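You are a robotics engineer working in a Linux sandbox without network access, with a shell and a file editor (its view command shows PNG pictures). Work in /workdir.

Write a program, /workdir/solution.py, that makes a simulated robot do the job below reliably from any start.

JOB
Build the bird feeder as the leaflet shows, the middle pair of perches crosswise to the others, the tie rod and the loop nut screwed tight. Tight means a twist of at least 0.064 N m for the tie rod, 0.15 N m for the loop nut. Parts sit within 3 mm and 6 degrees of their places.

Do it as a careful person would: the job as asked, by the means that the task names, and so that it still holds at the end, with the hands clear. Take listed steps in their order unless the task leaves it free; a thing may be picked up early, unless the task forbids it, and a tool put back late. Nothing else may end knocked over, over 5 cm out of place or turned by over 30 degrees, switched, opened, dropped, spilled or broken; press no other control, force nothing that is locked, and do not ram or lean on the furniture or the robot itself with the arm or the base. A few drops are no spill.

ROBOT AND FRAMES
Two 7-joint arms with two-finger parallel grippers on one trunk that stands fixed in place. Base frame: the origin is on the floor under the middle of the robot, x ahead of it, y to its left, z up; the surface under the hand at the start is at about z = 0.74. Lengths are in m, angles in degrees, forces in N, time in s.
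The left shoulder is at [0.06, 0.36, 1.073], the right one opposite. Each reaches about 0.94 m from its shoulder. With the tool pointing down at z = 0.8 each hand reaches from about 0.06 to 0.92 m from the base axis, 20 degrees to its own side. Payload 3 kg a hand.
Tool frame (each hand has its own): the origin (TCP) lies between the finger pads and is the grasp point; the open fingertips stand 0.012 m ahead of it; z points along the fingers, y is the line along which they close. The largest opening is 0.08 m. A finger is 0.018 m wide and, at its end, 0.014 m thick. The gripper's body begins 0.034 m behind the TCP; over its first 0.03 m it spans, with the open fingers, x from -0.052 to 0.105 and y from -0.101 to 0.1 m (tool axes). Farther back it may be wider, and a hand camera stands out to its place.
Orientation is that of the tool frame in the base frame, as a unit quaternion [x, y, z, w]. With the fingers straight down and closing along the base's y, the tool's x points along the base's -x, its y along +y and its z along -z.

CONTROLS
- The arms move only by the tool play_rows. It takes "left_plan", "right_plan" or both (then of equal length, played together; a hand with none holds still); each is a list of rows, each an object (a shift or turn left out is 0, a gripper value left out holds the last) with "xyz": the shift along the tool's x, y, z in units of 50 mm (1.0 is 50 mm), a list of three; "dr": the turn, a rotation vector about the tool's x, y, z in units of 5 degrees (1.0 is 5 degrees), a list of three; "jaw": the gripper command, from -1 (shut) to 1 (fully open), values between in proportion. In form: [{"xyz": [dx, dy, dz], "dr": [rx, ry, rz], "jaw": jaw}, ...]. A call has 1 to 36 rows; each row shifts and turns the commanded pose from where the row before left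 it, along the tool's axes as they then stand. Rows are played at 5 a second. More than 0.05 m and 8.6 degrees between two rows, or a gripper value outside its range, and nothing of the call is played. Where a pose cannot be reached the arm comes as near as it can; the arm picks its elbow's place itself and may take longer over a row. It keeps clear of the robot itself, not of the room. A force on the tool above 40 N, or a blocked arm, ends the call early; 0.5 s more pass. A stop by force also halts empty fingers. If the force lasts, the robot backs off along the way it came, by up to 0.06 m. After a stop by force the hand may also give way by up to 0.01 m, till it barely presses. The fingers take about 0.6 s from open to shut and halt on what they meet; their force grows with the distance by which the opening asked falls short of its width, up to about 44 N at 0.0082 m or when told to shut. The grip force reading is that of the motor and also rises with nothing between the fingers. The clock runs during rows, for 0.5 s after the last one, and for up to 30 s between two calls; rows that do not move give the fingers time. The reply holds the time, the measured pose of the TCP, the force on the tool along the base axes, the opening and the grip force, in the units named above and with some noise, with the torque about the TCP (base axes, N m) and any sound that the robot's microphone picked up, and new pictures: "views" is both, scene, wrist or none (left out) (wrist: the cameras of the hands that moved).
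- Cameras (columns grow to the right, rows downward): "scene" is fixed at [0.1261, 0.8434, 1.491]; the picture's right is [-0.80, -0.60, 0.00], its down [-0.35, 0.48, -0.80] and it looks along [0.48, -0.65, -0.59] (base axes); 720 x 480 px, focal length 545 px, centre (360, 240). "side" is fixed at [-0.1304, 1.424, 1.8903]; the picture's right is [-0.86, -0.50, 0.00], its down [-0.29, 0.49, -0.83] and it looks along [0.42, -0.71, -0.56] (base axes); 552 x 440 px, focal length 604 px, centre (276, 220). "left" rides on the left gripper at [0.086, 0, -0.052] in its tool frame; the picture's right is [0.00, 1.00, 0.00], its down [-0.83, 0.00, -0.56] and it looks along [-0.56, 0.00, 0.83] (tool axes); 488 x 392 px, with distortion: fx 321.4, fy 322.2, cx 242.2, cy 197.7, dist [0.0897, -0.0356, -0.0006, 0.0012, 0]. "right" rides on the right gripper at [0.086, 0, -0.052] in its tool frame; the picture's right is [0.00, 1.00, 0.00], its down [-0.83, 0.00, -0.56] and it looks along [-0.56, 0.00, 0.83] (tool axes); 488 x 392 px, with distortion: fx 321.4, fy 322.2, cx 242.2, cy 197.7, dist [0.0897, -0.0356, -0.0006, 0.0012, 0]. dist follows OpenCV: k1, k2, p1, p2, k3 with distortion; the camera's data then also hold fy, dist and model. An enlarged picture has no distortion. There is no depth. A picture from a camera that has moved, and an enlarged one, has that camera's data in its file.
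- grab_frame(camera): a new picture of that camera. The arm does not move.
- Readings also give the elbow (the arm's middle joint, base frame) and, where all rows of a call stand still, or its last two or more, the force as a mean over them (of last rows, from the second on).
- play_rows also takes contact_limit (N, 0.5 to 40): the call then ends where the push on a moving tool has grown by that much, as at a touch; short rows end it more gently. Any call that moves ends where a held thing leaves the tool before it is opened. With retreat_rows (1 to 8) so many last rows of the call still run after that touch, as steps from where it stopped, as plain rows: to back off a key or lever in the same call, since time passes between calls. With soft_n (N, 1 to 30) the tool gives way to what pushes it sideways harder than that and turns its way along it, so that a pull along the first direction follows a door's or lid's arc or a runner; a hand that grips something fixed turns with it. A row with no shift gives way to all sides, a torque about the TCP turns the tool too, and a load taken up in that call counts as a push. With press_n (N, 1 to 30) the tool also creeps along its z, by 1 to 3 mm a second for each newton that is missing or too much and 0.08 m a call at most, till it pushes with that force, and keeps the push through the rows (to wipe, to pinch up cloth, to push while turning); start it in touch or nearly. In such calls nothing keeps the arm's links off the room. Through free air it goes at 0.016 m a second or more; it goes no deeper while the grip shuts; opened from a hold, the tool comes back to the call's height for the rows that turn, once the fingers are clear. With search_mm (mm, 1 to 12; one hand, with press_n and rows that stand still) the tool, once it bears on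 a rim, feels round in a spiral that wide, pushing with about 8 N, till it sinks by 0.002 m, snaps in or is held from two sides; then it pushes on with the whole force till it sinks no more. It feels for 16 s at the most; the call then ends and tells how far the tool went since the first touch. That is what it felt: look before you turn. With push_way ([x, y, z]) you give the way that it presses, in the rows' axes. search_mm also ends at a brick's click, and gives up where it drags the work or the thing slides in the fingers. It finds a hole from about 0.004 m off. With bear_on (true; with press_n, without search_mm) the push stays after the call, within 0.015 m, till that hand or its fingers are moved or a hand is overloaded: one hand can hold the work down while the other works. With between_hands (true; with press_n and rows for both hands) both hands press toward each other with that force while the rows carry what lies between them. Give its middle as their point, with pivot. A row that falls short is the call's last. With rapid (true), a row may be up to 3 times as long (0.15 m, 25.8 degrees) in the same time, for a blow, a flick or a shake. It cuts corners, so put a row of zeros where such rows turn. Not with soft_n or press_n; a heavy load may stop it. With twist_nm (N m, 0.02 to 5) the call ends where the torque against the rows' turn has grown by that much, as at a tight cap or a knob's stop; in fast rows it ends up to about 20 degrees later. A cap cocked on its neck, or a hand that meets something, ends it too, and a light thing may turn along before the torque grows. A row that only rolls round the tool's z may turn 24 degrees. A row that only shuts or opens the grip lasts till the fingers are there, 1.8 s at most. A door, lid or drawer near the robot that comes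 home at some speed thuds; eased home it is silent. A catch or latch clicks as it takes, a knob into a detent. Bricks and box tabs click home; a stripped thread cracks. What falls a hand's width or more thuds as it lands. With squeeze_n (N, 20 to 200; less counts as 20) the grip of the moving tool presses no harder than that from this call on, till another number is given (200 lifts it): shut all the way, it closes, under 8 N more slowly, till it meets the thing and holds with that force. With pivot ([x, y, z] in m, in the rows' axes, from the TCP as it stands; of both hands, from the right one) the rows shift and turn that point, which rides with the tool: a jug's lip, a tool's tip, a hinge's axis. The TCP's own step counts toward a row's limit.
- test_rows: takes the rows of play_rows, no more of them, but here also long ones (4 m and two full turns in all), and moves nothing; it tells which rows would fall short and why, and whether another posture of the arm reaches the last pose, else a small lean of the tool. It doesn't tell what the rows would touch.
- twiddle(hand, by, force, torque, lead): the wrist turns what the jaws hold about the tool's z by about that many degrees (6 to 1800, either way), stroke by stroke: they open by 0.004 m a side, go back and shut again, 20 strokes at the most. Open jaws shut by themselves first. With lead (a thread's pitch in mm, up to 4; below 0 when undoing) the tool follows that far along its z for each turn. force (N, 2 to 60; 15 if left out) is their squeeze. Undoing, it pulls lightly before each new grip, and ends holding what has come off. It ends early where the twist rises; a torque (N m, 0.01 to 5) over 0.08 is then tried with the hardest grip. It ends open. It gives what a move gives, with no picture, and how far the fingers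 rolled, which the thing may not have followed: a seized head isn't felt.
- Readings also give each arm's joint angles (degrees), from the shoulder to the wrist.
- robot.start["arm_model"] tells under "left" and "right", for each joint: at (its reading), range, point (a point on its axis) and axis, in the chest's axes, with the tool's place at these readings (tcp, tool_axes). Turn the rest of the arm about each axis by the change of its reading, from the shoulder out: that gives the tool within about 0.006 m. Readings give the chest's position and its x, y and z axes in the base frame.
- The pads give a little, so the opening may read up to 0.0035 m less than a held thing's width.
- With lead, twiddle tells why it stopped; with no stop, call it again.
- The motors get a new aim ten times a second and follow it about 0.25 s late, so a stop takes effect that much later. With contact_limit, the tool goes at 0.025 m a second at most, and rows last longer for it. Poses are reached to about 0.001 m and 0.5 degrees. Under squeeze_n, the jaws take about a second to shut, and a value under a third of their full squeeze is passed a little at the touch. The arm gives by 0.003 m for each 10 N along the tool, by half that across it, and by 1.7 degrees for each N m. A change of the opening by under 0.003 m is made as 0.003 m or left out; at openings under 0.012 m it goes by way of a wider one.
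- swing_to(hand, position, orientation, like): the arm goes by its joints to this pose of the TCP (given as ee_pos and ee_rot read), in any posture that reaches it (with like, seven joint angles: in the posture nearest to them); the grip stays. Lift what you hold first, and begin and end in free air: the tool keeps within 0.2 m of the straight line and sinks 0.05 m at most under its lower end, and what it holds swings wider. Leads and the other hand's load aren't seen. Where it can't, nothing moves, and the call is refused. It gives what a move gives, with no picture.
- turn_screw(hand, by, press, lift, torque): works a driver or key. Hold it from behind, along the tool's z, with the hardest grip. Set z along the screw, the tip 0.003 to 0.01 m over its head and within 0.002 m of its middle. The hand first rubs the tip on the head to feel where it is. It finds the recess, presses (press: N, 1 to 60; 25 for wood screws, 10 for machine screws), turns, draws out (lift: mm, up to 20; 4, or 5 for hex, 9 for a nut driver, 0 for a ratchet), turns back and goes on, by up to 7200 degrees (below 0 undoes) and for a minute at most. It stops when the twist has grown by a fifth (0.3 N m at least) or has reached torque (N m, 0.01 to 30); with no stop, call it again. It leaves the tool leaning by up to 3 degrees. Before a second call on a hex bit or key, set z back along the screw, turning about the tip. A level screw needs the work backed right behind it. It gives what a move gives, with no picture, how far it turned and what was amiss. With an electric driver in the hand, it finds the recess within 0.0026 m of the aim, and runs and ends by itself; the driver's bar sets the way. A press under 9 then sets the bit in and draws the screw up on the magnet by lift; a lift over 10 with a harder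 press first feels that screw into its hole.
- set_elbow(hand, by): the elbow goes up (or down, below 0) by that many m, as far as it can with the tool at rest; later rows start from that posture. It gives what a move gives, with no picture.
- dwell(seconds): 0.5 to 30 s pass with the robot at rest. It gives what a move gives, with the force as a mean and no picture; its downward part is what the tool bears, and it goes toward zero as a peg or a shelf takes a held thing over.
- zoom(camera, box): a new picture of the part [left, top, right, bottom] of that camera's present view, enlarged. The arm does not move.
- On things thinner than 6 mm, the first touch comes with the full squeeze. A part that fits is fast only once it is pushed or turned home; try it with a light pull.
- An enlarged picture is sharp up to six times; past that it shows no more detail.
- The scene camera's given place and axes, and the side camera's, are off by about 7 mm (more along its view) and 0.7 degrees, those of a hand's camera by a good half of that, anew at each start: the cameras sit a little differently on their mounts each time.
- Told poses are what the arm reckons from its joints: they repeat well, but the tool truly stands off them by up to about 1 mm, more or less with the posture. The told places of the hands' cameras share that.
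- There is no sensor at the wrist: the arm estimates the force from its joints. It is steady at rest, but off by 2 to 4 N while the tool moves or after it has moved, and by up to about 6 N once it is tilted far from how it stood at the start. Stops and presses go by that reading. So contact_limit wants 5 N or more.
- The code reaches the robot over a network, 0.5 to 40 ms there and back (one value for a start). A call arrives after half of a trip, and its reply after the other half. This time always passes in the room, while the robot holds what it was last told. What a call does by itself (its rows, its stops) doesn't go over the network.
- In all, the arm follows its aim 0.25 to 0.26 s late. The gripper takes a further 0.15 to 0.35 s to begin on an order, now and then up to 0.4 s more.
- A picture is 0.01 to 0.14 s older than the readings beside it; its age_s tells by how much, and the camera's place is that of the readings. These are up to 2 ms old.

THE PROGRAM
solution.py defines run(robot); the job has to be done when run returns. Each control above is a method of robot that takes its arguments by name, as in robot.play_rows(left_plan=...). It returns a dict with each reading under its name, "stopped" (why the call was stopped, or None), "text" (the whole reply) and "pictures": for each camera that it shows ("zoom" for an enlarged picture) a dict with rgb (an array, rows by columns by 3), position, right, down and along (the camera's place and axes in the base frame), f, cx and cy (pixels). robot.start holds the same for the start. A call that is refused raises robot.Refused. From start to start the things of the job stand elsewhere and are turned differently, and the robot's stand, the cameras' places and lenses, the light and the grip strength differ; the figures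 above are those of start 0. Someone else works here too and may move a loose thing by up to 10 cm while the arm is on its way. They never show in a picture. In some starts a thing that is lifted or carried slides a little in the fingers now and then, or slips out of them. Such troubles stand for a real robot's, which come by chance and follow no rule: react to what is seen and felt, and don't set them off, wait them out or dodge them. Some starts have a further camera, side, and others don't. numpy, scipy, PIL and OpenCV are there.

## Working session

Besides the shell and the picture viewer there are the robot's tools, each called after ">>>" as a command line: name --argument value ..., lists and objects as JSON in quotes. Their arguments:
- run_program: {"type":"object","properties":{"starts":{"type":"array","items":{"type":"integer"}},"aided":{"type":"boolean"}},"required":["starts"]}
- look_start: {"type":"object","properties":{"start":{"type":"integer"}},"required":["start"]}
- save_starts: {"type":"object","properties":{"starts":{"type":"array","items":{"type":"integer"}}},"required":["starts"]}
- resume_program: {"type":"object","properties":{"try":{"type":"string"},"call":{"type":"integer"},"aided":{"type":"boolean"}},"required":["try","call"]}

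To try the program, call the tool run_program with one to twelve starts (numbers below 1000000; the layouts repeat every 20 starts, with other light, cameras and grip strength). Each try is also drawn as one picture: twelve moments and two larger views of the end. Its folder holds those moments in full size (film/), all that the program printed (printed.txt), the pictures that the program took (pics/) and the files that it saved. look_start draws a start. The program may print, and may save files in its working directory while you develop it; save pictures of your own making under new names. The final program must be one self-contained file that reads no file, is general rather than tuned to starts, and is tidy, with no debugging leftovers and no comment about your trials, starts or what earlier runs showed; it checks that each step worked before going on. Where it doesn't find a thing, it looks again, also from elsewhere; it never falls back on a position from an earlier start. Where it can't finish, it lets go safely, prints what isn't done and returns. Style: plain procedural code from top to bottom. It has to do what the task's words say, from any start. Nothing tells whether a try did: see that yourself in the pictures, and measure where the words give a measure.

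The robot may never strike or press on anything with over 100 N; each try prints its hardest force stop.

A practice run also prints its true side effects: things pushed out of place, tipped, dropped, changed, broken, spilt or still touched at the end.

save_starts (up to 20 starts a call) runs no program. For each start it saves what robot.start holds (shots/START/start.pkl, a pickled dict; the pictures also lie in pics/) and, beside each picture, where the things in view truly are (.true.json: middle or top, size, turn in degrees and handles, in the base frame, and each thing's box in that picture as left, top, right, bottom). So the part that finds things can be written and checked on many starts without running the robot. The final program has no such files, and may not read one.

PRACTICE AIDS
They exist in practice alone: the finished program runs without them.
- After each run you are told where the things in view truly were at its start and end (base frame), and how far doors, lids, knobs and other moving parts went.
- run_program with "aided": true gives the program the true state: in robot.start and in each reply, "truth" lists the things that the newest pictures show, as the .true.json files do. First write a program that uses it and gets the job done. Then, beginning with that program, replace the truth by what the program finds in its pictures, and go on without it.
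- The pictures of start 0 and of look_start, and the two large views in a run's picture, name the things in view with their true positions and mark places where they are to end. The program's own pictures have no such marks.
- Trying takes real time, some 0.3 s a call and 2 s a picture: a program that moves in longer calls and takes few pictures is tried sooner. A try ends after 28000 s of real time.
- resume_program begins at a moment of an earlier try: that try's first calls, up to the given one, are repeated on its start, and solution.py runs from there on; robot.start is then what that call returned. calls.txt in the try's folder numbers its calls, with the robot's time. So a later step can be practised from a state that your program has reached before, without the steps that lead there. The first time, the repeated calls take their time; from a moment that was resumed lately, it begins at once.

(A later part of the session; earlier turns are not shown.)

```bash
cd /workdir && cat src/60_look.py && cat src/30_parts.py
```

```text
# ---------------------------------------------------------------- looking with the hand cameras

SEEN = 0.33         # the share of a thing's edges that a picture has to show


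def hand_screens(hand, place, count=None):
    """The triangles of the first of a hand's boxes, a little enlarged, with the tool at a pose."""
    boxes = [(frame, half + (2 * MM, 0, 3 * MM)) for frame, half in hand_boxes(gap(hand))[:count]]
    return apply(place, box_triangles(boxes))


def view_from(hand, place):
    """What a hand's camera takes in with the tool at a pose, without a picture."""
    focal, centre, size = STATE["lens", hand]
    screens = np.concatenate([hand_screens(hand, place, 6), hand_screens(other(hand), tool_pose(other(hand)))])
    return {"pose": place @ CAMERA @ STATE["mount", hand], "f": focal, "centre": centre, "size": size, "hand": hand,
            "screens": screens}


def photograph(robot, hand, points=None):
    """A view without distortion from a hand's camera: of all that it sees, or enlarged round some points."""
    view = view_from(hand, tool_pose(hand))
    size = view["size"]
    middle, half = size / 2, size / 2
    if points is not None:
        pixels = project(view, points)[0]
        low, high = np.clip(pixels.min(0), 0, size), np.clip(pixels.max(0), 0, size)
        half = size / 2 * np.clip(np.max((high - low + 24) / size) * 1.15, 0.22, 1.0)
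        middle = np.clip((low + high) / 2, half, size - half)
    picture = robot.zoom(camera=hand, box=np.r_[middle - half, middle + half].tolist())["pictures"]["zoom"]
    axes = Rotation.from_matrix(np.array([picture["right"], picture["down"], picture["along"]]).T).as_matrix()
    told = pose(picture["position"], axes)
    view.update(rgb=picture["rgb"], f=picture["f"], centre=np.array([picture["cx"], picture["cy"]]) - 0.5,
                size=np.array(picture["rgb"].shape[1::-1]), told=told, pose=told @ STATE["mount", hand])
    return view


def corners_of(things):
    return np.concatenate([apply(thing["pose"], SHAPES[thing["kind"]]["corners"]) for thing in things])


def joined(things, frame):
    """The shapes of some things as one, in a frame."""
    parts = [(SHAPES[thing["kind"]], inverse(frame) @ thing["pose"]) for thing in things]
    return {"triangles": np.concatenate([apply(place, shape["triangles"]) for shape, place in parts]),
            "ends": np.concatenate([apply(place, shape["ends"]) for shape, place in parts]),
            "normals": np.concatenate([shape["normals"] @ place[:3, :3].T for shape, place in parts]),
            "crease": np.concatenate([shape["crease"] for shape, _ in parts])}


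def measure(views, things, frame, spread, search):
    """The motion that takes some things, as one, to where the views show them, and the share of edges found.

    spread: how far (mm, degrees) they may be off along and about the frame's axes. search: in mm.
    """
    others = triangles_of(t for t in STATE["things"] if not any(t is thing for thing in things))
    place, share = fit_edges(views, joined(things, frame), frame, np.multiply(spread, [MM] * 3 + [1] * 3), search * MM,
                             frame[:3, :3], others)
    return place @ inverse(frame), share


def move_things(things, motion):
    for thing in things:
        place = motion @ thing["pose"]
        thing["pose"] = pose(place[:3, 3], Rotation.from_matrix(place[:3, :3]).as_matrix())


def free_hands(point):
    """The empty hands, the one nearer to a point first."""
    return [hand for hand in (HANDS if point[1] > 0 else HANDS[::-1]) if not held_by(hand)]


def facing(point, distance, tilt, yaw):
    """A pose of the tool in which its camera faces a point."""
    return shift(*point) @ tool(yaw, tilt) @ shift(*-(CAMERA @ (0, 0, distance, 1))[:3])


def look_at(robot, hands, point, distances, tilts, yaws=range(0, 360, 30), away_from=()):
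    """Brings a camera to face a point with nothing high in between, unlike some earlier views; gives its hand."""
    tools = [facing(point, distance, tilt, yaw) for distance in distances for tilt in tilts for yaw in yaws]
    tree = surroundings()
    choices = []
    for hand in hands:
        for cost, number, goal in workable(hand, [[place] for place in tools], hand_boxes(gap(hand)), tree, 0.02):
            eye = (tools[number] @ CAMERA)[:3, 3]
            sight = np.linspace(point + 0.07 * unit(eye - point), eye, 20)
            cost += 2 * (tree.query(sight)[0].min() < 0.02)
            cost += sum(4 * (unit(eye - point) @ unit(view["pose"][:3, 3] - point) > 0.88) for view in away_from)
            choices.append((0.5 * cost + 2 * detour(hand, goal) + 0.6 * hands.index(hand), hand, goal))
    for _, hand, goal in sorted(choices, key=lambda choice: choice[0])[:4]:
        try:
            travel(robot, hand, goal)
            return hand
        except Hitch as hitch:
            print("Looking from elsewhere:", hitch)
    raise Hitch("no camera can be brought to look there")


def watching_postures(thing, place):
    """Postures from which the free hand's camera sees a held part over its place from the side, the best first."""
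    holder, hand = thing["hand"], other(thing["hand"])
    options = [(distance, tilt, side * angle, roll) for distance in (0.26, 0.36, 0.48) for tilt in (16, 27, 38)
               for side in (1, -1) for angle in range(45, 136, 15) for roll in (0, 60, -60, 180)]
    tools = [facing(place[:3, 3], distance, tilt, heading(place) + 180 + angle) @ CAMERA @ turn("z", roll)
             @ inverse(CAMERA) for distance, tilt, angle, roll in options]
    arm = arm_cloud(holder, posture(holder), gap(holder))
    tree = surroundings(extra=np.concatenate([arm + offset - 0.015 * UP for offset in 0.04 * BALL[:8]]))
    over = shift(z=0.018) @ place
    screens = np.concatenate([triangles_of(t for t in STATE["things"] if t is not thing),
                              hand_screens(holder, over @ inverse(thing["hold"]))])
    probes, links, choices = apply(over, SHAPES[thing["kind"]]["cloud"]), cKDTree(arm), []
    for cost, number, goal in workable(hand, [[each] for each in tools], hand_boxes(gap(hand)), tree, 0.02, 200):
        view, (distance, _, angle, _) = view_from(hand, tools[number]), options[number]
        shown = 1 - hidden(view, probes, screens).mean()
        if shown > 0.4 and links.query(np.linspace(place[:3, 3], view["pose"][:3, 3])[25:])[0].min() > 0.025:
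            choices.append((0.3 * cost + detour(hand, goal) + distance + abs(abs(angle) - 80) / 90 - 3 * shown, goal))
    return [goal for _, goal in sorted(choices, key=lambda choice: choice[0])]


def post_watcher(robot, thing, place):
    """Brings the free hand's camera to watch a held part go into its place; gives that hand, or None."""
    hand = other(thing["hand"])
    for goal in watching_postures(thing, place)[:3]:
        try:
            swing_there(robot, hand, goal)
            return hand
        except Hitch as hitch:
            print("Watching from elsewhere:", hitch)
    return None


def view_on(robot, hand, support, points):
    """A view of some points, set right by where it shows a built part; in a list that is empty if it doesn't."""
    view = photograph(robot, hand, points)
    motion, share = measure([view], [support], support["pose"], (3, 3, 3, 0.3, 0.3, 0.5), 8)
    view["pose"] = inverse(motion) @ view["pose"]
    return [view] if share > SEEN else []


def sweep(robot, offset=(0.0, 0.0)):
    """Wide views of the whole table."""
    views = []
    for hand in free_hands((0, 1)):
        side = 1 if hand == "left" else -1
        set_opening(robot, hand, 0.079)
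        for x, y in ((0.68, 0.14), (0.68, 0.42), (0.38, 0.46), (0.38, 0.14)):
            try:
                look_at(robot, [hand], np.array([x + offset[0], side * (y + offset[1]), TABLE]), (0.5,), (-28, -14),
                        range(0, 360, 45))
                views.append(photograph(robot, hand))
            except Hitch as hitch:
                print("A view is left out:", hitch)
    return views


def calibrate(hand, views, dish):
    """Finds how the camera sits on its mount, and where the dish is, from views of the dish; tells if they agree."""
    prior = np.diag(1 / np.r_[0.003, 0.003, 0.007, np.radians([0.3] * 3), 0.02, 0.02, 0.0005, np.radians([0.05, 0.05, 5])])
    amounts, guess = np.zeros(12), dish["pose"]
    for size in (0.008, 0.002):
        rows, values = [prior], [-prior @ amounts]
        for view in views:
            place, share = fit_edges([view], SHAPES["dish"], dish["pose"], (size, size, 1.3 * size, 1, 1, 3), 1.7 * size)
            if share < 0.5:
                continue
            matrix = edge_equations(view, place, *edge_samples(view, SHAPES["dish"], place), 1.8)[0]
            spread = np.linalg.inv(matrix.T @ matrix + np.eye(6)) + np.diag(np.r_[[0.0004] * 3, [0.002] * 3] ** 2)
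            weights = np.linalg.cholesky(np.linalg.inv(spread)).T
            axes, lever = view["pose"][:3, :3], np.cross(np.eye(3), place[:3, 3] - view["pose"][:3, 3])
            rows.append(weights @ np.block([[-axes, lever @ axes, np.eye(3), np.zeros((3, 3))],
                                            [np.zeros((3, 3)), -axes, np.zeros((3, 3)), np.eye(3)]]))
            values.append(weights @ np.r_[place[:3, 3] - dish["pose"][:3, 3],
                                          rotation_vector(place[:3, :3] @ dish["pose"][:3, :3].T)])
        matrix, offsets = np.vstack(rows), np.concatenate(values)
        change = np.linalg.lstsq(matrix, offsets, rcond=None)[0]
        amounts = amounts + change
        STATE["mount", hand] = twist(amounts[:6])
        dish["pose"] = pose(guess[:3, 3] + amounts[6:9], twist(amounts[6:])[:3, :3] @ guess[:3, :3])
        for view in views:
            view["pose"] = view["told"] @ STATE["mount", hand]
    return len(rows) > 3 and np.abs(matrix @ change - offsets).max() < 6


def level(place):
    """The pose of a thing that stands upright on the table."""
    return shift(*place[:2, 3], TABLE) @ turn("z", heading(place))


def calibrate_on_dish(robot, hand):
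    for _ in range(3):
        dish = find(robot, "dish")[0]
        STATE["mount", hand], dish["pose"], views = np.eye(4), level(dish["pose"]), []
        for yaw, tilt, distance in ((0, -30, 0.33), (90, -5, 0.19), (180, -34, 0.2), (270, -5, 0.19), (0, 10, 0.17)):
            try:
                look_at(robot, [hand], dish["pose"][:3, 3] + 0.02 * UP, (distance, distance + 0.06), (tilt, tilt - 15),
                        (yaw - 30, yaw, yaw + 30))
                views.append(photograph(robot, hand, corners_of([dish])))
            except Hitch as hitch:
                print("A view is left out:", hitch)
        if calibrate(hand, views, dish):
            dish["pose"] = level(dish["pose"])
            return
        STATE["mount", hand] = np.eye(4)
        forget(dish)
    raise Hitch(f"the {hand} camera's views of the dish don't agree")


def find(robot, kind):
    """The loose things of a kind; if none is known, the table is searched, from other places each time."""
    for offset in ((0.0, 0.0), (-0.08, 0.1), (0.08, -0.1), None):
        things = [thing for thing in things_of(kind) if not thing.get("built")]
        if things:
            return things
        if offset:
            for view in sweep(robot, offset):
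                update_things(view)
    raise Hitch(f"no {kind} is to be seen")


def look_closely(robot, thing):
    """Looks anew, from near by, at what lies where a loose thing was seen."""
    middle = middle_of(thing["kind"], thing["pose"])
    distance = 0.19 + 1.2 * SHAPES[thing["kind"]]["radius"]
    hand = look_at(robot, free_hands(middle), middle, (distance, distance + 0.05), (-20, -5),
                   away_from=STATE["misleading"][-2:])
    set_opening(robot, hand, 0.079)
    view = photograph(robot, hand)
    for near in loose_things():
        if np.linalg.norm(middle_of(near["kind"], near["pose"]) - middle) < 0.025:
            forget(near)
    update_things(view)
    nearby = [near for near in loose_things() if np.linalg.norm(middle_of(near["kind"], near["pose"]) - middle) < 0.06]
    for near in nearby:
        near["views"] = [view]
    if not any(near["kind"] == thing["kind"] for near in nearby):
        update_things(photograph(robot, look_at(robot, [hand], middle, (0.42, 0.48), (-25, -10), away_from=[view])))


def survey(robot):
    """Finds the leaflet, the rack and the parts, from high over them all, and calibrates the cameras."""
    views = []
    for offset in ((0.0, 0.0), (0.07, -0.08), (-0.07, 0.08)):
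        views += sweep(robot, offset)
        if not things_of("leaflet"):
            find_leaflet(views)
        if not things_of("rack"):
            find_rack(views)
        if things_of("leaflet") and things_of("rack"):
            break
    for view in views:
        update_things(view)
    STATE["floor"] = TABLE + 0.055
    for hand in HANDS[::-1]:
        calibrate_on_dish(robot, hand)
    max(things_of("dish"), key=lambda dish: dish["score"])["built"] = True
    for view in views:
        view["pose"] = view["told"] @ STATE["mount", view["hand"]]
    for rack in things_of("rack"):
        rack["pose"] = level(fit_edges(views, SHAPES["rack"], rack["pose"], (0.01, 0.01, 0.001, 0.2, 0.2, 3), 0.012)[0])
        things_of("rod")[0]["pose"] = rack["pose"] @ shift(z=0.004)
    for thing in loose_things():
        forget(thing)
    for view in views:
        update_things(view)
    STATE["floor"] = TABLE + 0.0015
    STATE["area"] = Delaunay([thing["pose"][:2, 3] for thing in STATE["things"] if thing["kind"] != "leaflet"])


def begin(robot):
    STATE.clear()
    STATE.update(things=[], misleading=[], troubles=[], refused=[], astray=False, now=robot.start, floor=TABLE + ROD_TOP + 0.02, wall=1.0)
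    set_up_arms(robot.start)
    for hand, side in (("left", 1), ("right", -1)):
        picture = robot.start["pictures"][hand]
        STATE["lens", hand] = picture["f"], np.array([picture["cx"], picture["cy"]]), np.array(picture["rgb"].shape[1::-1])
        STATE["mount", hand] = np.eye(4)
        STATE["home", hand] = reach_paths(hand, [[shift(0.33, 0.58 * side, 1.17) @ tool(0)]], surroundings())[0][0]


# ---------------------------------------------------------------- the parts (sizes in mm, z up as they are built in)

TABLE = 0.74
ROD_TOP = 0.300     # heights over the table in the finished feeder
ROD_FOOT = 0.012


def socket(outer, inner, bottom, top, chamfer):
    return [(inner, bottom), (outer, bottom), (outer, top), (inner + chamfer, top), (inner, top - chamfer),
            (inner, bottom)]


LEANING = turn("y", 28)
WIRE = [(12.5 + 2.8 * np.cos(a), 2.8 * np.sin(a)) for a in np.linspace(0, 2 * np.pi, 13)]
SHAPES = {kind: make_shape(lofts) for kind, lofts in {
    "dish": [loft(48, [(0, 0), (71, 0), (80.1, 16.3), (77, 16.3), (68, 5.2), (30, 5.2)]),
             loft(4, [(29, 5.2), (29, 15), (25.2, 15), (25.2, 19.3), (24.5, 20), (5, 20), (4, 19), (4, 10), (0, 10)])],
    "rod": [loft(24, [(0, 0), (4, 0), (4, 8), (5.96, 8), (5.96, 271.9), (3.94, 271.9), (3.94, 287.5), (0, 287.5)])],
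    "cone": [loft(32, [(6.7, 0), (20.2, 0), (20.2, 2), (10.05, 18), (10.05, 28), (6.7, 28), (6.7, 0)])],
    "block": [loft(4, [(26.5, 0), (29, 0), (29, 38), (26.5, 38), (25.4, 37.1), (25.4, 33), (22, 33), (22, 5),
                       (25.4, 5), (25.4, 0.9), (26.5, 0)])]
             + [loft(4, socket(9, 4.4, 0, 12, 1), shift(side * 38 * MM)) for side in (1, -1)],
    "perch": [loft(4, [(0, -11), (4, -11), (4, 0)]), rounded_box(6.95, 9.95, 0.9),
              loft(20, [(3.96, 7), (3.96, 46), (4.3, 46.2), (4.75, 46.7), (4.93, 47.3), (4.93, 50.3), (4.8, 50.95),
                        (4.43, 51.5), (3.88, 51.87), (3.23, 52), (0, 52)], shift(z=4.95 * MM) @ turn("y", 90))],
    "tube": [loft(4, [(22, 0), (24.2, 0), (25, 0.8), (25, 49.2), (24.2, 50), (22, 50), (22, 0)])],
    "roof": [loft(4, [(0, 5), (55, 5), (55, 7), (11, 26), (0, 26)]), loft(4, socket(29, 25.6, 0, 5, 0.01)),
             loft(24, [(10.5, 26), (10.5, 40), (6.3, 40), (6.3, 26)])],
    "nut": [loft(24, [(0, 12), (4, 12), (4, 0.8), (4.8, 0), (11, 0), (11, 16), (8, 18.5), (0, 18.5)]),
            loft(24, WIRE, shift(z=30.5 * MM) @ turn("x", 90))],
    "rack": [box((-22, 248), (-20, 40), (0, 22)), loft(4, [(15, 22), (15, 60), (7, 60), (7, 30)])]
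            + [loft(4, [(6, 22.1), (5, 22.1), (5, 12)], shift((48 + 36 * k) * MM)) for k in range(6)],
    "leaflet": [apply(LEANING, box((0, 2), (-210, 210), (5, 302)))],
}.items()}
NUMBERS = {"dish": 1, "rod": 1, "cone": 1, "block": 3, "perch": 6, "tube": 3, "roof": 1, "nut": 1}
COLOURS = {"dish": "green", "block": "green", "cone": "gold", "perch": "gold", "nut": "gold", "roof": "orange",
           "tube": "pale", "rod": "pale"}


THREADS = {"rod": 8 * MM, "nut": 11 * MM}     # how far each is screwed
PITCH = 1.25 * MM


def quarters(count):
    return [turn("z", 360 * k / count) for k in range(count)]


# The turns that leave a part as it was.
SYMMETRIES = {"dish": quarters(4), "rod": quarters(12), "cone": quarters(24), "block": quarters(2),
              "perch": quarters(1), "roof": quarters(4), "nut": quarters(2),
              "tube": quarters(4) + [shift(z=0.05) @ turn("x", 180) @ q for q in quarters(4)]}


def rests(kind, *turns):
    return [shift(z=TABLE - apply(way, SHAPES[kind]["corners"])[:, 2].min()) @ way for way in turns]


# The ways in which a part can lie on the table; the first is the right way up.
RESTS = {"dish": rests("dish", np.eye(4)),
         "rod": rests("rod", turn("y", 90)),
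         "cone": rests("cone", np.eye(4), turn("y", 180), turn("y", 112)),
         "block": rests("block", np.eye(4), turn("x", 180), turn("x", 90)),
         "perch": rests("perch", turn("y", 13), turn("x", 180), turn("y", 2) @ turn("x", 90),
                        turn("y", 2) @ turn("x", -90)),
         "tube": rests("tube", np.eye(4), turn("x", 90)),
         "roof": rests("roof", np.eye(4), turn("x", 143)),
         "nut": rests("nut", np.eye(4), turn("x", 105))}
# A perch's bar may also lie on an edge, of the rack or the dish.
ASKEW = {"perch": [shift(z=TABLE + 22 * MM) @ turn("y", 2), *rests("perch", turn("y", -15))]}


def grip(place, width, spare=14):
    """The tool's pose in a part's frame, the part's width between the pads, and the opening that clears it."""
    return {"pose": place, "width": width * MM, "opening": min(width + spare, 79) * MM}


def pinch(point, frame, width, backs, tilts=range(-180, 180, 15)):
    """Grips from all round one line of closing (the frame's y), with the pads drawn back from it by backs."""
    return [grip(shift(*np.multiply(point, MM)) @ frame @ tool(yaw, tilt) @ shift(z=-back * MM), width)
            for yaw in (0, 180) for tilt in tilts for back in backs]


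# Grips with which a part can be built in: the tie rod then passes beside the hand.
FITTING = {
    "rod": [grip(shift(z=260 * MM) @ tool(0), 12, 24)],
    "cone": [grip(shift(7 * MM, 0, 33.5 * MM) @ tool(0, -65), 20, 16)],
    "block": [grip(turn("z", yaw) @ shift(-26 * MM, 0, 28 * MM) @ tool(0, 37), 58) for yaw in (0, 90)],
    "perch": [grip(shift(6.5 * MM, 0, 15 * MM) @ tool(180, 21), 13, 9)],
    "tube": [grip(shift(-22 * MM, 0, 37 * MM) @ tool(0, 40), 50)],
    "roof": [grip(shift(z=39.5 * MM) @ tool(yaw), 21, 16) for yaw in (0, 45)],
    "nut": [grip(shift(z=32 * MM) @ tool(0), 5.6, 34)],
}
# Grips that only serve to move a part or to hand it over.
CARRYING = {
    "dish": [grip(shift(z=18 * MM) @ tool(0), 50, 24)],
    "rod": [g for z in (144, 110) for g in pinch((0, 0, z), np.eye(4), 12, (4, 8), (-90, -60, 60, 90))],
    "cone": pinch((0, 0, 23), np.eye(4), 20, (3, 8)) + pinch((0, 0, 2), np.eye(4), 40, (2, 7)),
    "block": [g for x in (-15, 0, 15) for g in pinch((x, 0, 19), np.eye(4), 58, (10,), range(0, 360, 30))]
             + pinch((0, 0, 25), turn("z", 90), 58, (4,), range(-60, 61, 30)),
    "perch": pinch((0, 0, 5), np.eye(4), 13, (8,)) + pinch((34, 0, 5), np.eye(4), 7.6, (8.5,))
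             + pinch((34, 0, 5), turn("x", 90), 7.6, (8.5,)),
    "tube": [g for x in (0, 14) for g in pinch((x, 0, 25), np.eye(4), 50, (20,), range(-90, 91, 15))],
    "roof": pinch((0, 0, 33), np.eye(4), 21, (2, 7)) + pinch((0, 0, 2.5), np.eye(4), 58, (10,)),
    "nut": [g for yaw in (0, 90) for g in pinch((0, 0, 8), turn("z", yaw), 22, (3, 6))],
}
```

```bash
cd /workdir && cat src/55_find.py | sed -n 1,285p; cat lg.sh; cat tail.py
```

```text
# ---------------------------------------------------------------- finding things by their colour and outline

def trend(brightness, tint):
    """The usual tint at each brightness, as a curve."""
    terms = np.vander(brightness / 100, 3, increasing=True)
    factors = np.array([np.median(tint), 0, 0])
    for _ in range(6):
        weighted = terms.T / (1 + ((tint - terms @ factors) / 4) ** 2)
        factors = np.linalg.solve(weighted @ terms + np.diag([0, 0.002, 0.002]) * weighted[0].sum(), weighted @ tint)
    levels = np.linspace(*np.percentile(brightness, [1, 99]), 12)
    return levels, np.vander(levels / 100, 3, increasing=True) @ factors


def colour_masks(view):
    """The pixels that are greener, more golden, more orange, paler or much darker than the table's wood."""
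    if "masks" not in view:
        red, green, blue = cv2.GaussianBlur(view["rgb"].astype(np.float32), (0, 0), 0.7).transpose(2, 0, 1)
        tints, richness = (red - green, green - blue), (green - blue) / (green + 20)
        wood = (tints[0] > 3) & (tints[0] < 1.6 * tints[1]) & (richness > 0.12) & (richness < 0.6)
        key = ("wood", view["hand"])
        if key not in STATE or wood.mean() > 0.45:
            wood &= np.abs(richness / np.percentile(richness[wood], 60) - 1) < 0.35
            STATE[key] = [trend(green[wood][::7], tint[wood][::7]) for tint in tints], np.median(green[wood])
        curves, level = STATE[key]
        redness, yellowness = ((tint - np.interp(green, *curve)) / level for tint, curve in zip(tints, curves))
        greenish = (redness < -0.1) & (red < 0.87 * green)
        view["masks"] = {"green": greenish, "gold": (yellowness > 0.15) & (yellowness > redness) & ~greenish,
                         "orange": (redness > 0.15) & (redness > yellowness),
                         "pale": (yellowness < -0.09) & ~greenish & (green > 0.55 * level),
                         "dark": (green < 0.35 * level) & ~greenish}
    return view["masks"]


def paint(view, triangles, size=None, origin=0):
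    """The pixels that the triangles cover, in the whole picture or in a window of it."""
    canvas = np.zeros(view["rgb"].shape[:2] if size is None else size[::-1], np.uint8)
    pixels, depth = project(view, triangles)
    side, other = pixels[:, 1] - pixels[:, 0], pixels[:, 2] - pixels[:, 0]
    facing = (side[:, 0] * other[:, 1] < side[:, 1] * other[:, 0]) & (depth.min(1) > 0.005)
    for corners in np.clip((pixels[facing] - origin) * 16, -2e5, 2e5).astype(np.int32):
        cv2.fillConvexPoly(canvas, corners, 1, cv2.LINE_8, 4)
    return canvas


def grow(mask, pixels):
    return cv2.dilate(mask.astype(np.uint8), cv2.getStructuringElement(cv2.MORPH_ELLIPSE, (2 * pixels + 1,) * 2))


def middle_of(kind, place):
    return apply(place, SHAPES[kind]["middle"])


def triangles_of(things):
    return np.concatenate([NOTHING] + [apply(t["pose"], SHAPES[t["kind"]]["triangles"]) for t in things])


def covered(view, things):
    """The pixels taken by the fingers and by these things."""
    return (grow(paint(view, view["screens"]), 9) | grow(paint(view, triangles_of(things)), 3)) > 0


def read_mask(view, mask, points):
    """The mask's values where points show, and whether they show."""
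    pixels = project(view, points)[0]
    shown = inside(view, pixels)
    pixels = np.where(shown[..., None], pixels + 0.5, 0).astype(int)
    return mask[pixels[..., 1], pixels[..., 0]] & shown, shown


def share_in_view(view, kind, place, unknown):
    return read_mask(view, ~unknown, apply(place, SHAPES[kind]["cloud"][::3]))[0].mean()


def match_outline(view, kind, place, unknown, reach):
    """Slides a part's outline over its colour by up to reach pixels; gives the best overlap (0 to 1) and pose."""
    masks = colour_masks(view)
    pixels = project(view, apply(place, SHAPES[kind]["corners"]))[0]
    rim = int(np.clip(np.ptp(pixels, axis=0).max() / 14, 2, 8))
    origin = np.floor(np.maximum(pixels.min(0), -300)).astype(int) - rim
    size = np.ceil(np.minimum(pixels.max(0), 800)).astype(int) + rim + 1 - origin
    if size.min() < 3:
        return 0.0, place
    body = paint(view, apply(place, SHAPES[kind]["triangles"]), size, origin)
    around = grow(body, rim) - grow(body, 1)
    known = ~(unknown | masks["dark"]) if COLOURS[kind] == "green" else ~unknown
    window = np.float32([[1, 0, reach - origin[0]], [0, 1, reach - origin[1]]])
    seen, known = (cv2.warpAffine(image.view(np.uint8), window, tuple(map(int, size + 2 * reach)))
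                   for image in (masks[COLOURS[kind]] & known, known))
    within, shown, beside = (cv2.matchTemplate(image, template, cv2.TM_CCORR)
                             for image, template in ((seen, body), (known, body), (seen, around)))
    score = within / (shown + 0.25 * (int(body.sum()) - shown) + 1.5 * beside + 1)
    row, column = np.unravel_index(score.argmax(), score.shape)
    middle = middle_of(kind, place)
    moved = point_at(view, project(view, middle)[0] + (column - reach, row - reach), middle[2])
    return float(score.max()), shift(*(moved - middle)) @ place


def over_rack(points, margin):
    """Which points lie over the rack's base, widened by a margin."""
    middles = [apply(inverse(rack["pose"]), points)[..., :2] - (0.113, 0.01) for rack in things_of("rack")]
    return np.any([np.all(np.abs(middle) < np.add((0.135, 0.03), margin), -1) for middle in middles], 0)


def rests_at(kind, point):
    """The ways in which a part can lie near a point: on the table, in the dish, on the rack or against it."""
    if any(np.linalg.norm(dish["pose"][:2, 3] - point[:2]) < 0.07 for dish in things_of("dish") if dish.get("built")):
        return [shift(z=5.2 * MM) @ rest for rest in RESTS[kind]] + ASKEW.get(kind, [])
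    if over_rack(point, 0.035):
        return RESTS[kind] + [shift(z=22 * MM) @ rest for rest in RESTS[kind]] + ASKEW.get(kind, [])
    return RESTS[kind]


def is_possible(kind, place):
    """Whether a part at a pose lies on the table and not inside the rack."""
    cloud = apply(place, SHAPES[kind]["cloud"])
    return over_table(place[:3, 3]) and np.mean(over_rack(cloud, -0.002) & (cloud[:, 2] < TABLE + 0.019)) < 0.25


def propose(view, kind, pixel, unknown, reach):
    """Likely poses of a part that shows near a pixel, as (overlap, pose): two for each way in which it can lie."""
    proposals = []
    for rest in rests_at(kind, point_at(view, pixel, TABLE + 0.015)):
        span = 360 // min(len(SYMMETRIES[kind]), 4) if abs(rest[2, 2]) > 0.999 else 360
        matches = []
        for yaw in range(0, 1 if kind == "cone" and span < 360 else span, 4 if kind == "rod" else 12):
            place = turn("z", yaw) @ rest
            middle = middle_of(kind, place)
            matches.append(match_outline(view, kind, shift(*(point_at(view, pixel, middle[2]) - middle)) @ place,
                                         unknown, reach))
        peaks = [match for k, match in enumerate(matches)
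                 if match[0] >= max(matches[k - 1][0], matches[(k + 1) % len(matches)][0])]
        proposals += [match_outline(view, kind, place, unknown, reach // 2 + 1)
                      for _, place in sorted(peaks, key=lambda match: -match[0])[:2]]
    return proposals


def in_rack(kind, point):
    """The pose of a perch in the rack's hole nearest to a point, if there is one near."""
    places = [rack["pose"] @ shift((48 + 36 * k) * MM, 0, 22 * MM) @ turn("z", 90) @ turn("y", 2)
              for rack in things_of("rack") for k in range(6) if kind == "perch"]
    return [place for place in places if np.linalg.norm(middle_of(kind, place) - point) < 0.02]


def over_table(point):
    return 0.17 < point[0] < STATE["wall"] and abs(point[1]) < 0.8


def fit_on_table(view, kind, guess):
    return fit_edges([view], SHAPES[kind], guess, (0.006, 0.006, 0.001, 0.5, 0.5, 8), 0.004)


def explain_patch(view, colour, pixel, extent, unknown):
    """The part that best explains a coloured patch that is extent pixels long, with its score."""
    length = extent * project(view, point_at(view, pixel, TABLE))[1] / view["f"]
    proposals = []
    for kind in NUMBERS:
        if COLOURS[kind] == colour and 0.8 < length / SHAPES[kind]["radius"] < 8:
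            proposals += [(*match, kind) for match in propose(view, kind, pixel, unknown, int(0.4 * extent) + 2)]
            for place in in_rack(kind, point_at(view, pixel, TABLE + 0.027)):
                overlap, place = match_outline(view, kind, place, unknown, 6)
                proposals.append((overlap + 0.2, place, kind))
    proposals = sorted((proposal for proposal in proposals if proposal[0] > 0.45 and is_possible(*proposal[:0:-1])),
                       key=lambda proposal: -proposal[0])
    best = {"score": 0.0}
    for overlap, place, kind in proposals[:6]:
        if share_in_view(view, kind, place, unknown) > 0.6:
            place, share = fit_on_table(view, kind, place)
            score = share * (overlap + match_outline(view, kind, place, unknown, 1)[0]) / 2
            if score > best["score"]:
                best = {"kind": kind, "pose": place, "score": score,
                        "rivals": [rival for _, rival, name in proposals if name == kind][:10]}
    return best


def screening(colour):
    """The things that a part of a colour can't be seen against."""
    return [t for t in STATE["things"] if t["kind"] != "rack" and (t["kind"] != "dish" or colour in ("green", "pale"))]


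def update_things(view, colours=("green", "orange", "gold", "pale")):
    """Drops the loose parts that a wide view doesn't show where they were, and adds those it shows anew."""
    masks = colour_masks(view)
    for thing in loose_things():
        kind, depth = thing["kind"], project(view, thing["pose"][:3, 3])[1]
        unknown = covered(view, [t for t in screening(COLOURS[kind]) if t is not thing])
        if share_in_view(view, kind, thing["pose"], unknown) > 0.6:
            overlap, place = match_outline(view, kind, thing["pose"], unknown, int(0.008 * view["f"] / depth))
            place, share = fit_on_table(view, kind, place if overlap > 0.5 else thing["pose"])
            if share * overlap < 0.25 and (share < 0.5 or overlap < 0.15):
                forget(thing)
            elif share * overlap > 0.8 * thing["score"]:
                thing.update(pose=place, score=share * overlap)
    for colour in colours:
        tried = np.zeros_like(masks[colour])
        for _ in range(16):
            unknown = covered(view, screening(colour))
            free = cv2.morphologyEx((masks[colour] & ~unknown & ~tried).view(np.uint8), cv2.MORPH_OPEN, np.ones((2, 2)))
            _, labels, stats, centres = cv2.connectedComponentsWithStats(free)
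            spots = [point_at(view, centre, TABLE) for centre in np.nan_to_num(centres)]
            areas = [stats[k, 4] * (project(view, spot)[1] / view["f"]) ** 2 * (k > 0 and over_table(spot))
                     for k, spot in enumerate(spots)]
            patch = int(np.argmax(areas))
            if areas[patch] < 0.0002:
                break
            best = explain_patch(view, colour, centres[patch], stats[patch, 2:4].max(), unknown)
            if best["score"] > 0.33:
                STATE["things"].append(best)
            else:
                tried |= labels == patch


def find_leaflet(views):
    """Finds the leaflet as a pale board with wood beyond its lower edge and its sides; the wall is just behind."""
    yaws, spots = range(-32, 33, 4), [(x, y, TABLE) for x in np.arange(0.5, 1.0, 0.012) for y in np.arange(-0.7, 0.7, 0.02)]
    places = np.tile(np.array([turn("z", yaw) for yaw in yaws]), (len(spots), 1, 1))
    places[:, :3, 3] = np.repeat(spots, len(yaws), axis=0)
    probes = [((0, y, 0.017), (-0.008, y, -0.006)) for y in (-0.18, -0.06, 0.06, 0.18)]
    probes += [((0, 0.195 * side, z), (0, 0.23 * side, z)) for side in (1, -1) for z in (0.025, 0.06)]
    total, count = np.zeros((2, len(probes), len(places)))
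    for view in views:
        pale, free = colour_masks(view)["pale"], ~covered(view, [])
        for k, probe in enumerate(probes):
            on, off = (places[:, :3, :3] @ point + places[:, :3, 3] for point in apply(LEANING, probe))
            shown = read_mask(view, free, on)[0] & read_mask(view, free, off)[0]
            total[k] += shown & read_mask(view, pale, on)[0] & ~read_mask(view, pale, off)[0]
            count[k] += shown
    score = np.mean(total / (count + 0.5), axis=0)
    if score.max() > 0.42:
        place = fit_edges(views, SHAPES["leaflet"], places[score.argmax()], (0.01, 0.01, 0.003, 0.1, 1, 3), 0.012)[0]
        STATE["things"].append({"kind": "leaflet", "pose": place, "fixed": True, "score": score.max()})
        STATE["wall"] = place[0, 3] + 0.25


def row_of_holes(view):
    """The best row of six dark or golden spots, spaced as the rack's holes are: its score and its middle's pose."""
    masks, green = colour_masks(view), view["rgb"][..., 1]
    spots = (masks["gold"] | (green < 0.62 * cv2.medianBlur(green, 15))) & ~covered(view, [])
    pitch = 0.002
    points = np.stack(np.meshgrid(np.arange(0.15, 1.0, pitch), np.arange(-0.8, 0.8, pitch), [TABLE + 0.025],
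                                  indexing="ij"), -1)[:, :, 0]
    spot = read_mask(view, spots, points)[0].astype(np.float32)
    bare = read_mask(view, ~(spots | masks["pale"] | masks["green"] | masks["dark"]), points)[0].astype(np.float32)
    spot, bare = cv2.blur(grow(spot, 1).astype(np.float32), (3, 3)), cv2.blur(bare, (3, 3))
    best = (-1.0, None)
    for yaw in range(0, 180, 2):
        way = turn("z", yaw)[:2, 0] * 0.018 / pitch
        score = sum(np.roll(spot if k % 2 else 0.5 * bare, tuple(np.round(-k * way).astype(int)), (0, 1))
                    for k in range(-6, 7)) / 9.5
        if score.max() > best[0]:
            best = (score.max(), shift(*points.reshape(-1, 3)[score.argmax(), :2], TABLE) @ turn("z", yaw))
    return best


def find_rack(views):
    """Finds the rack by its holes and tells its ends apart by its edges; the tie rod stands in one of them."""
    rows = sorted(((*row_of_holes(view), view) for view in views), key=lambda row: -row[0])
    fits = []
    for _, middle, view in rows[:3]:
        for yaw in (*range(-12, 13, 3), *range(168, 193, 3)):
            place = middle @ turn("z", yaw) @ shift(-0.138)
            for search in (0.045, 0.004):
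                place, share = fit_edges([view], SHAPES["rack"], place, (search, search, 0.001, 0.2, 0.2, 3), search)
            fits.append((place, share * share_in_view(view, "rack", place, covered(view, [])) ** 0.5))
    place, share = max(fits, key=lambda fit: fit[1])
    if share > 0.42:
        STATE["things"].append({"kind": "rack", "pose": place, "fixed": True, "score": share})
        STATE["things"].append({"kind": "rod", "pose": place @ shift(z=0.004), "standing": True, "score": share})


def things_of(kind):
    return [thing for thing in STATE["things"] if thing["kind"] == kind]


def loose_things():
    return [thing for thing in STATE["things"] if not any(map(thing.get, ("fixed", "standing", "built", "hand")))]


def built_things():
    return [thing for thing in STATE["things"] if thing.get("built")]


def forget(thing):
    STATE["things"] = [other for other in STATE["things"] if other is not thing]


#!/bin/bash
# lg.sh RUN [from-pattern] : compact log
f=/workdir/runs/$1/log.txt
awk -v p="${2:-.}" '$0~p{on=1} on' $f | grep -v -E '^\s+(~|\^|File|r = f|fit\(|return )|^    [a-z_]+.*\(|^$|    fit ' | sed -e 's/the force on the tool changed by as much as was asked.*/TOUCH/' -e 's/play_rows stopped in //' | cut -c1-${3:-170}


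# ================================================================ development aids (not in the final program)
import pickle as _pickle, time as _time, traceback as _tb, zlib as _zlib, base64 as _b64
np.set_printoptions(precision=4, suppress=True, linewidth=200)
_D = {"n": 0, "calls": 0, "t0": _time.time(), "c0": _time.process_time(), "truth": [], "view": None, "fits": []}
_NAMES = {'feeder dish': 'dish', 'tie rod': 'rod', 'perch': 'perch', 'seed tube': 'tube', 'port block': 'block', 'seed cone': 'cone', 'feeder roof': 'roof', 'loop nut': 'nut'}
def log(*a):
    with open("log.txt", "a") as f: _print(f"[{STATE['now']['time_s']:.0f}s c{_D['calls']} v{_D['n']}]", *a, file=f)
_print = print
def print(*a): log("PRINT", *a)
class _Robot:
    def __init__(self, r): self.r = r; self.start = r.start; self.Refused = r.Refused
    def __getattr__(self, name):
        def call(**kw):
            _D["calls"] += 1
            reply = getattr(self.r, name)(**kw)
            if reply.get("truth"): _D["truth"] = reply["truth"]["things"] if isinstance(reply["truth"], dict) else reply["truth"]
            text = [l for l in reply["text"].split("\n") if l and not l.startswith(("left_", "right_", "chest", "time_s"))]
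            if name != "zoom" and (reply.get("stopped") or any(w in reply["text"] for w in ("reach", "short", "thud", "crack", "click", "sound", "heard", "strokes"))): log("  !", name, (reply.get("stopped") or "")[:90], " ".join(t for t in text if "joints allow" not in t and t != reply.get("stopped"))[:160])
            return reply
        return call
def _small(v): return {k: (cv2.imencode(".jpg", x, [cv2.IMWRITE_JPEG_QUALITY, 97])[1] if k == "rgb" else x) for k, x in v.items() if k not in ("slopes", "masks")}
def _state(): return {k: ([{a: b for a, b in t.items() if a != "views"} for t in v] if k == "things" else {a: b for a, b in v.items() if a != "pictures"} if k == "now" else v) for k, v in STATE.items() if k != "misleading"}
_photo = photograph
def photograph(robot, hand, points=None):
    v = _photo(robot, hand, points); _D["n"] += 1; v["id"] = _D["n"]
    _pickle.dump({"view": _small(v), "state": _state(), "truth": _D["truth"]}, open(f"v{_D['n']:03d}.pkl", "wb")); return v
def err(thing):
    m = middle_of(thing["kind"], thing["pose"]); c = [t for t in _D["truth"] if _NAMES.get(t["name"]) == thing["kind"]]
    if not c: return "no truth"
    t = min(c, key=lambda t: np.linalg.norm(m - t["centre"]))
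    return f"err {np.round((m - t['centre']) * 1000, 1)} lean {lean_of(thing['pose']):.1f}/{t['tilt']} yaw {heading(thing['pose']):.1f}/{t['yaw']}"
def show_things():
    for t in STATE["things"]: log("   ", t["kind"], middle_of(t["kind"], t["pose"]).round(3), f"lean {lean_of(t['pose']):.0f} yaw {heading(t['pose']):.0f} s {t.get('score', 0):.2f}")
def checkpoint(name):
    _pickle.dump((_state(), _D["calls"], _D["n"]), open(f"cp_{name}.pkl", "wb")); log("checkpoint", name, f"cpu {_time.process_time() - _D['c0']:.0f} real {_time.time() - _D['t0']:.0f}")
def restore(robot, text):
    s, _D["calls"], _D["n"] = _pickle.loads(_zlib.decompress(_b64.b64decode(text))); STATE.clear(); STATE.update({"misleading": [], "troubles": [], "refused": [], "astray": False, **s}); note(robot.start)
_measure = measure
def measure(views, things, frame, spread, search):
    m, share = _measure(views, things, frame, spread, search); c = m @ frame
    if _tb.extract_stack()[-2].name == "fit_feeder": return m, share
    log("    fit", "+".join(t["kind"] for t in things[:2]), [v.get("id") for v in views], f"{share:.2f}", ((c[:3, 3] - frame[:3, 3]) @ frame[:3, :3] * 1000).round(1), np.degrees(rotation_vector(frame[:3, :3].T @ c[:3, :3])).round(1)); return m, share
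def _wrap(name, after):
    f = globals()[name]
    def g(*a, **k):
        r = f(*a, **k); after(r, *a); return r
    globals()[name] = g
_wrap("sharpen", lambda r, robot, h, t: log("  sharpen", h, t["kind"], err(t)))
_wrap("grasp", lambda r, robot, h, t, g: t["kind"] in THREADS and t["pose"][2, 3] and False or log("  grasp", h, t["kind"], gap(h)))
_wrap("measure_hold", lambda r, v, t: log("  hold", err(t)))
_wrap("sight_seat", lambda r, robot, t, st, *a: log("  support", err(last_built(st["support"]))))
_wrap("sight_rod_top", lambda r, robot, t: log("  rod top", r, "axis", last_built("dish")["pose"][:2, 3]))
_wrap("descend", lambda r, robot, t, p, hs: log("  descend", r, ((t["pose"][:3, 3] - p[:3, 3]) * 1000).round(1), STATE["now"][t["hand"] + "_ft_force"]))
_wrap("is_seated", lambda r, v, t, st: log("  seated", r, err(t)))
_wrap("look_closely", lambda r, robot, t: log("  looked", t["kind"], [(x["kind"], round(x["score"], 2), err(x)) for x in STATE["things"] if x.get("views")]))
_wrap("turn_feeder", lambda r, robot, d: log("  turned", d, err(last_built("dish"))))
_wrap("put_down", lambda r, robot, h, *p: log("  put down", h))
_carry = carry_out
def carry_out(robot, step):
    n = len(built_things()) - 1
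    checkpoint(f"s{n}"); log("STEP", n, step["kind"]); _carry(robot, step)
_recover = recover
def recover(robot, step):
    _D["rec"] = _D.get("rec", 0) + 1; checkpoint(f"h{_D['rec']}"); return _recover(robot, step)
def steps(robot, first, last, hitch=False):
    try:
        if hitch: recover(robot, LEAFLET[first])
        for n in range(first, last): carry_out(robot, LEAFLET[n])
        checkpoint(f"s{last}")
    except Exception: print(_tb.format_exc()); checkpoint("fail")
_run = run
def run(robot):
    try: _run(_Robot(robot)); checkpoint("end")
    except Exception: print(_tb.format_exc()); checkpoint("fail")
_wrap("has_caught", lambda r, robot, t, st: log("  caught", r))
_wrap("stroke", lambda r, robot, h, d, p: log("  stroke", round(d), r, tool_pose(h)[:3, 3], STATE["now"][h + "_ft_force"], STATE["now"][h + "_wrist_torque"][2]))
_wrap("sight_feeder", lambda r, robot, h, d: log("  feeder", err(last_built("dish"))))
_wrap("locate_feeder", lambda r, robot: log("  located", err(last_built("dish"))))
_wrap("part_at_place", lambda r, v, st: log("  at place", r and (round(r["score"], 2), err(r))))
_wrap("hand_over", lambda r, robot, g, gs: log("  handed over from", g))
_wrap("post_watcher", lambda r, robot, t, p: log("  watcher", r, r and tool_pose(r)[:3, 3], f"perch way {heading(p):.0f}"))
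```

```bash
cd /workdir && cat src/45_moves.py; sed -n 60,159p src/50_edges.py
```

```text
# ---------------------------------------------------------------- moving the robot

class Hitch(Exception):
    """A step didn't work; the step is tried again from a new look."""


def other(hand):
    return HANDS[hand == "left"]


def tool_pose(hand):
    return pose(STATE["now"][hand + "_ee_pos"], Rotation.from_quat(STATE["now"][hand + "_ee_rot"]).as_matrix())


def posture(hand):
    return np.radians(STATE["now"][hand + "_joint angles"])


def gap(hand):
    return STATE["now"][hand + "_finger_gap"]


def held_by(hand):
    return next((thing for thing in STATE["things"] if thing.get("hand") == hand), None)


def note(reply):
    """Keeps a reply's readings, and the places of the things in the hands."""
    STATE["now"] = reply
    for thing in filter(None, map(held_by, HANDS)):
        thing["pose"] = tool_pose(thing["hand"]) @ thing["hold"]
    return reply


def play(robot, hand, rows, **options):
    try:
        return note(robot.play_rows(**{hand + "_plan": rows}, **options))
    except robot.Refused as refusal:
        raise Hitch(f"a move was refused: {refusal}")


def check_grip(hand):
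    """Raises a hitch if the thing that the hand held has left it."""
    thing = held_by(hand)
    if thing and gap(hand) < max(0.5 * thing["width"] - 0.001, thing["width"] - 0.012):
        forget(thing)
        STATE["astray"] = True
        raise Hitch(f"the {thing['kind']} has slipped out of the fingers")


def set_opening(robot, hand, opening):
    if abs(gap(hand) - opening) > 0.002:
        play(robot, hand, [{"jaw": float(opening / 0.04 - 1)}])


def shut(robot, hand, squeeze):
    play(robot, hand, [{"jaw": -1.0}], squeeze_n=squeeze)


def glide(robot, hand, target, pace=0.02, **options):
    """Moves the tool straight to a pose, by pace (m) a row; tells whether it got there."""
    start = tool_pose(hand)
    distance, angle = difference(start, target)
    count = int(max(distance / pace, angle / min(7.0, 500 * pace))) + 1
    poses = [between(start, target, k / count) for k in range(count + 1)]
    steps = [inverse(a) @ b for a, b in zip(poses, poses[1:])]
    rows = [{"xyz": (step[:3, 3] / 0.05).tolist(), "dr": (np.degrees(rotation_vector(step[:3, :3])) / 5).tolist()}
            for step in steps]
    for first in range(0, count, 36):
        reply = play(robot, hand, rows[first:first + 36], **options)
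        check_grip(hand)
        if reply["stopped"]:
            return False
    distance, angle = difference(tool_pose(hand), target)
    return distance < 0.004 and angle < 2.5


def feel_to(robot, hand, target, pace=0.004, limit=9.0):
    """Glides slowly, and stops at a touch; the force is only an estimate, so the touch has to repeat."""
    last = None
    for _ in range(5):
        if glide(robot, hand, target, pace, contact_limit=limit):
            return True
        if last is not None and difference(last, tool_pose(hand))[0] < 0.0012:
            break
        last = tool_pose(hand)
    return False


def settle(robot, hand, target, within=0.00025):
    """Takes up what is left of the way to a pose."""
    for _ in range(3):
        distance, angle = difference(tool_pose(hand), target)
        if distance < within and angle < 1000 * within:
            break
        glide(robot, hand, target, 0.004)


def swing(robot, hand, joints):
    """Swings an arm to a posture; tells whether the robot has taken that way."""
    target = chain(hand, joints[None])[0][0]
    try:
        reply = note(robot.swing_to(hand=hand, position=target[:3, 3].tolist(), like=np.degrees(joints).tolist(),
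                                    orientation=Rotation.from_matrix(target[:3, :3]).as_quat().tolist()))
    except robot.Refused:
        STATE["refused"].append((hand, posture(hand), joints))
        return False
    check_grip(hand)
    if difference(tool_pose(hand), target)[0] > 0.01:
        raise Hitch(f"a swing fell short: {reply['stopped']}")
    return True


def swing_there(robot, hand, goal):
    """Takes an arm to a posture by a clear route, and by another one where the robot refuses a swing."""
    thing, idle = held_by(hand), other(hand)
    boxes = hand_boxes(gap(hand)) + ([part_box(thing["kind"], thing["hold"])] if thing else [])
    tree = surroundings(extra=np.concatenate([arm_cloud(idle, posture(idle), gap(idle)),
                                              cloud_of(filter(None, [held_by(idle)]))]))
    STATE["refused"] = []
    for _ in range(5):
        route = find_route(hand, posture(hand), goal, boxes, tree)
        if route is None:
            break
        if all(swing(robot, hand, stop) for stop in route):
            return
    raise Hitch(f"the {hand} arm finds no clear way")


def park(robot, hand):
    if np.abs(posture(hand) - STATE["home", hand]).max() > 0.1:
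        swing_there(robot, hand, STATE["home", hand])


def travel(robot, hand, goal):
    """Takes an arm to a posture, with the other arm parked."""
    park(robot, other(hand))
    swing_there(robot, hand, goal)


def detour(hand, goal):
    """A cost for the way from the present posture."""
    return 0.15 * np.abs(goal - posture(hand)).max()


    along = unit(project(view, apply(place, points + directions * 1e-4))[0] - pixels)
    return pixels, along[:, ::-1] * [1, -1]


def edge_strength(view, pixels, normals):
    """How clearly (0 to 1) the picture has an edge with these normals at these pixels."""
    if "slopes" not in view:
        image = cv2.GaussianBlur(np.sqrt(view["rgb"].astype(np.float32) + 10) * 22, (0, 0), 1.0)
        slopes = [cv2.Sobel(image, cv2.CV_32F, *order, ksize=3) / 8 for order in ((1, 0), (0, 1))]
        view["slopes"] = slopes
        view["grain"] = max(0.25, float(np.median(np.linalg.norm(slopes[0], axis=2))))
    x, y = pixels[..., 0].astype(np.float32), pixels[..., 1].astype(np.float32)
    dx, dy = (cv2.remap(slope, x, y, cv2.INTER_LINEAR) for slope in view["slopes"])
    nx, ny = normals[:, 0, None, None], normals[:, 1, None, None]
    across = np.linalg.norm(dx * nx + dy * ny, axis=-1) - 0.7 * np.linalg.norm(dx * ny - dy * nx, axis=-1)
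    across = np.maximum(across - view["grain"], 0)
    return across / (across + 3 * view["grain"] + 1.5)


def match_edges(view, pixels, normals, reach):
    """For each point the offset along its normal to the likeliest edge within reach, and that edge's strength."""
    steps = np.arange(-int(2 * reach) - 4, int(2 * reach) + 5) * 0.5
    strength = edge_strength(view, pixels[:, None] + normals[:, None] * steps[:, None], normals)
    before, here, after = strength[:, :-2], strength[:, 1:-1], strength[:, 2:]
    merit = here * ((here > before) & (here >= after)) * np.exp(-(steps[1:-1] / reach) ** 2)
    best = (np.arange(len(pixels)), merit.argmax(1))
    fine = 0.25 * (after[best] - before[best]) / np.maximum(2 * here[best] - before[best] - after[best], 1e-6)
    return steps[1:-1][best[1]] + np.clip(fine, -0.25, 0.25), here[best] * (merit[best] > 0)


def edge_slopes(view, place, points, normals):
    """How far (pixels) each edge moves with a shift and a turn (base axes, about the place's origin)."""
    world = apply(place, points)
    local = (world - view["pose"][:3, 3]) @ view["pose"][:3, :3]
    slope = np.column_stack([normals, -np.sum(normals * local[:, :2], 1) / local[:, 2]]) * view["f"] / local[:, 2:]
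    slope = slope @ view["pose"][:3, :3].T
    return np.hstack([slope, np.cross(world - place[:3, 3], slope)])


def rough_offsets(view, pixels, normals, slopes, reach):
    """Offsets that lay the points best on edges: a slide within reach, and the two likeliest changes of outline."""
    pitch = max(1.5, reach / 11)
    steps = np.arange(-round(reach / pitch), round(reach / pitch) + 1) * pitch
    slides = np.stack(np.meshgrid(steps, steps), -1).reshape(-1, 2)
    slopes = slopes - normals @ np.linalg.lstsq(normals, slopes, rcond=None)[0]
    modes, sizes = np.linalg.svd(slopes, full_matrices=False)[:2]
    counts = np.minimum((sizes[:2] / np.sqrt(len(pixels)) * 0.8).astype(int), (5, 3))
    every, best = slice(None, None, 1 + len(pixels) // 130), (-1.0, None)
    for steps in np.ndindex(*(2 * counts + 1)):
        amounts = (steps - counts) * 1.7 / (counts + 0.5)
        offsets = modes[:, :2] @ (sizes[:2] * amounts)
        score = edge_strength(view, (pixels + normals * offsets[:, None])[every, None] + slides, normals[every]).mean(0)
        score *= 1 - 0.15 * np.sum(slides ** 2, 1) / reach ** 2 - 0.03 * amounts @ amounts
        if score.max() > best[0]:
            best = (score.max(), offsets + normals @ slides[score.argmax()])
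    return best[1]


def edge_equations(view, place, points, directions, reach):
    """Weighted equations for the shift and turn that lay each point on the likeliest edge within reach."""
    pixels, normals = edge_normals(view, place, points, directions)
    offsets, strength = match_edges(view, pixels, normals, reach)
    scale = np.sqrt(strength / (1 + (offsets / (0.4 * reach)) ** 2) * 40 / max(len(points), 150)) / max(0.3 * reach, 0.5)
    return edge_slopes(view, place, points, normals) * scale[:, None], offsets * scale


def rough_equations(view, place, points, directions, basis, search):
    pixels, normals = edge_normals(view, place, points, directions)
    slopes = edge_slopes(view, place, points, normals)
    reach = max(search * view["f"] / project(view, apply(place, points))[1].mean(), 2.0)
    scale = 5 / np.sqrt(max(len(points), 150))
    return slopes * scale, rough_offsets(view, pixels, normals, slopes @ basis, reach) * scale


def fit_edges(views, shape, guess, spread, search, axes=np.eye(3), others=NOTHING):
    """The pose near the guess whose edges the views show, and the share of the edges that were found.

    spread: how far the guess may be off along (m) and about (degrees) the base's axes, or the given ones.
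    search: how far (m) from the guess the edges are looked for. others: triangles that may hide edges.
    """
    basis = np.kron(np.eye(2), axes) * np.r_[spread[:3], np.radians(spread[3:])]
    amounts, place, found = np.zeros(6), guess, 0.0
    for stage in (None, 5.0, 3.5, 2.5, 1.8):
        samples = [(view, *edge_samples(view, shape, place, others)) for view in views]
        samples = [sample for sample in samples if len(sample[1]) >= 12]
        if not samples:
            return guess, 0.0
        for _ in range(3 if stage else 1):
            equations = [edge_equations(view, place, *edges, stage) if stage
                         else rough_equations(view, place, *edges, basis, search) for view, *edges in samples]
            matrix, offsets = np.vstack([e[0] for e in equations]) @ basis, np.concatenate([e[1] for e in equations])
            amounts = amounts + np.linalg.solve(matrix.T @ matrix + np.eye(6), matrix.T @ offsets - amounts)
            change = basis @ amounts
            place = pose(guess[:3, 3] + change[:3], twist(change)[:3, :3] @ guess[:3, :3])
    matches = [match_edges(view, *edge_normals(view, place, points, directions), 1.5)
               for view, points, directions in samples]
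    found = np.mean(np.concatenate([(np.abs(offset) < 1.2) & (strength > 0.2) for offset, strength in matches]))
    return place, float(found)
```

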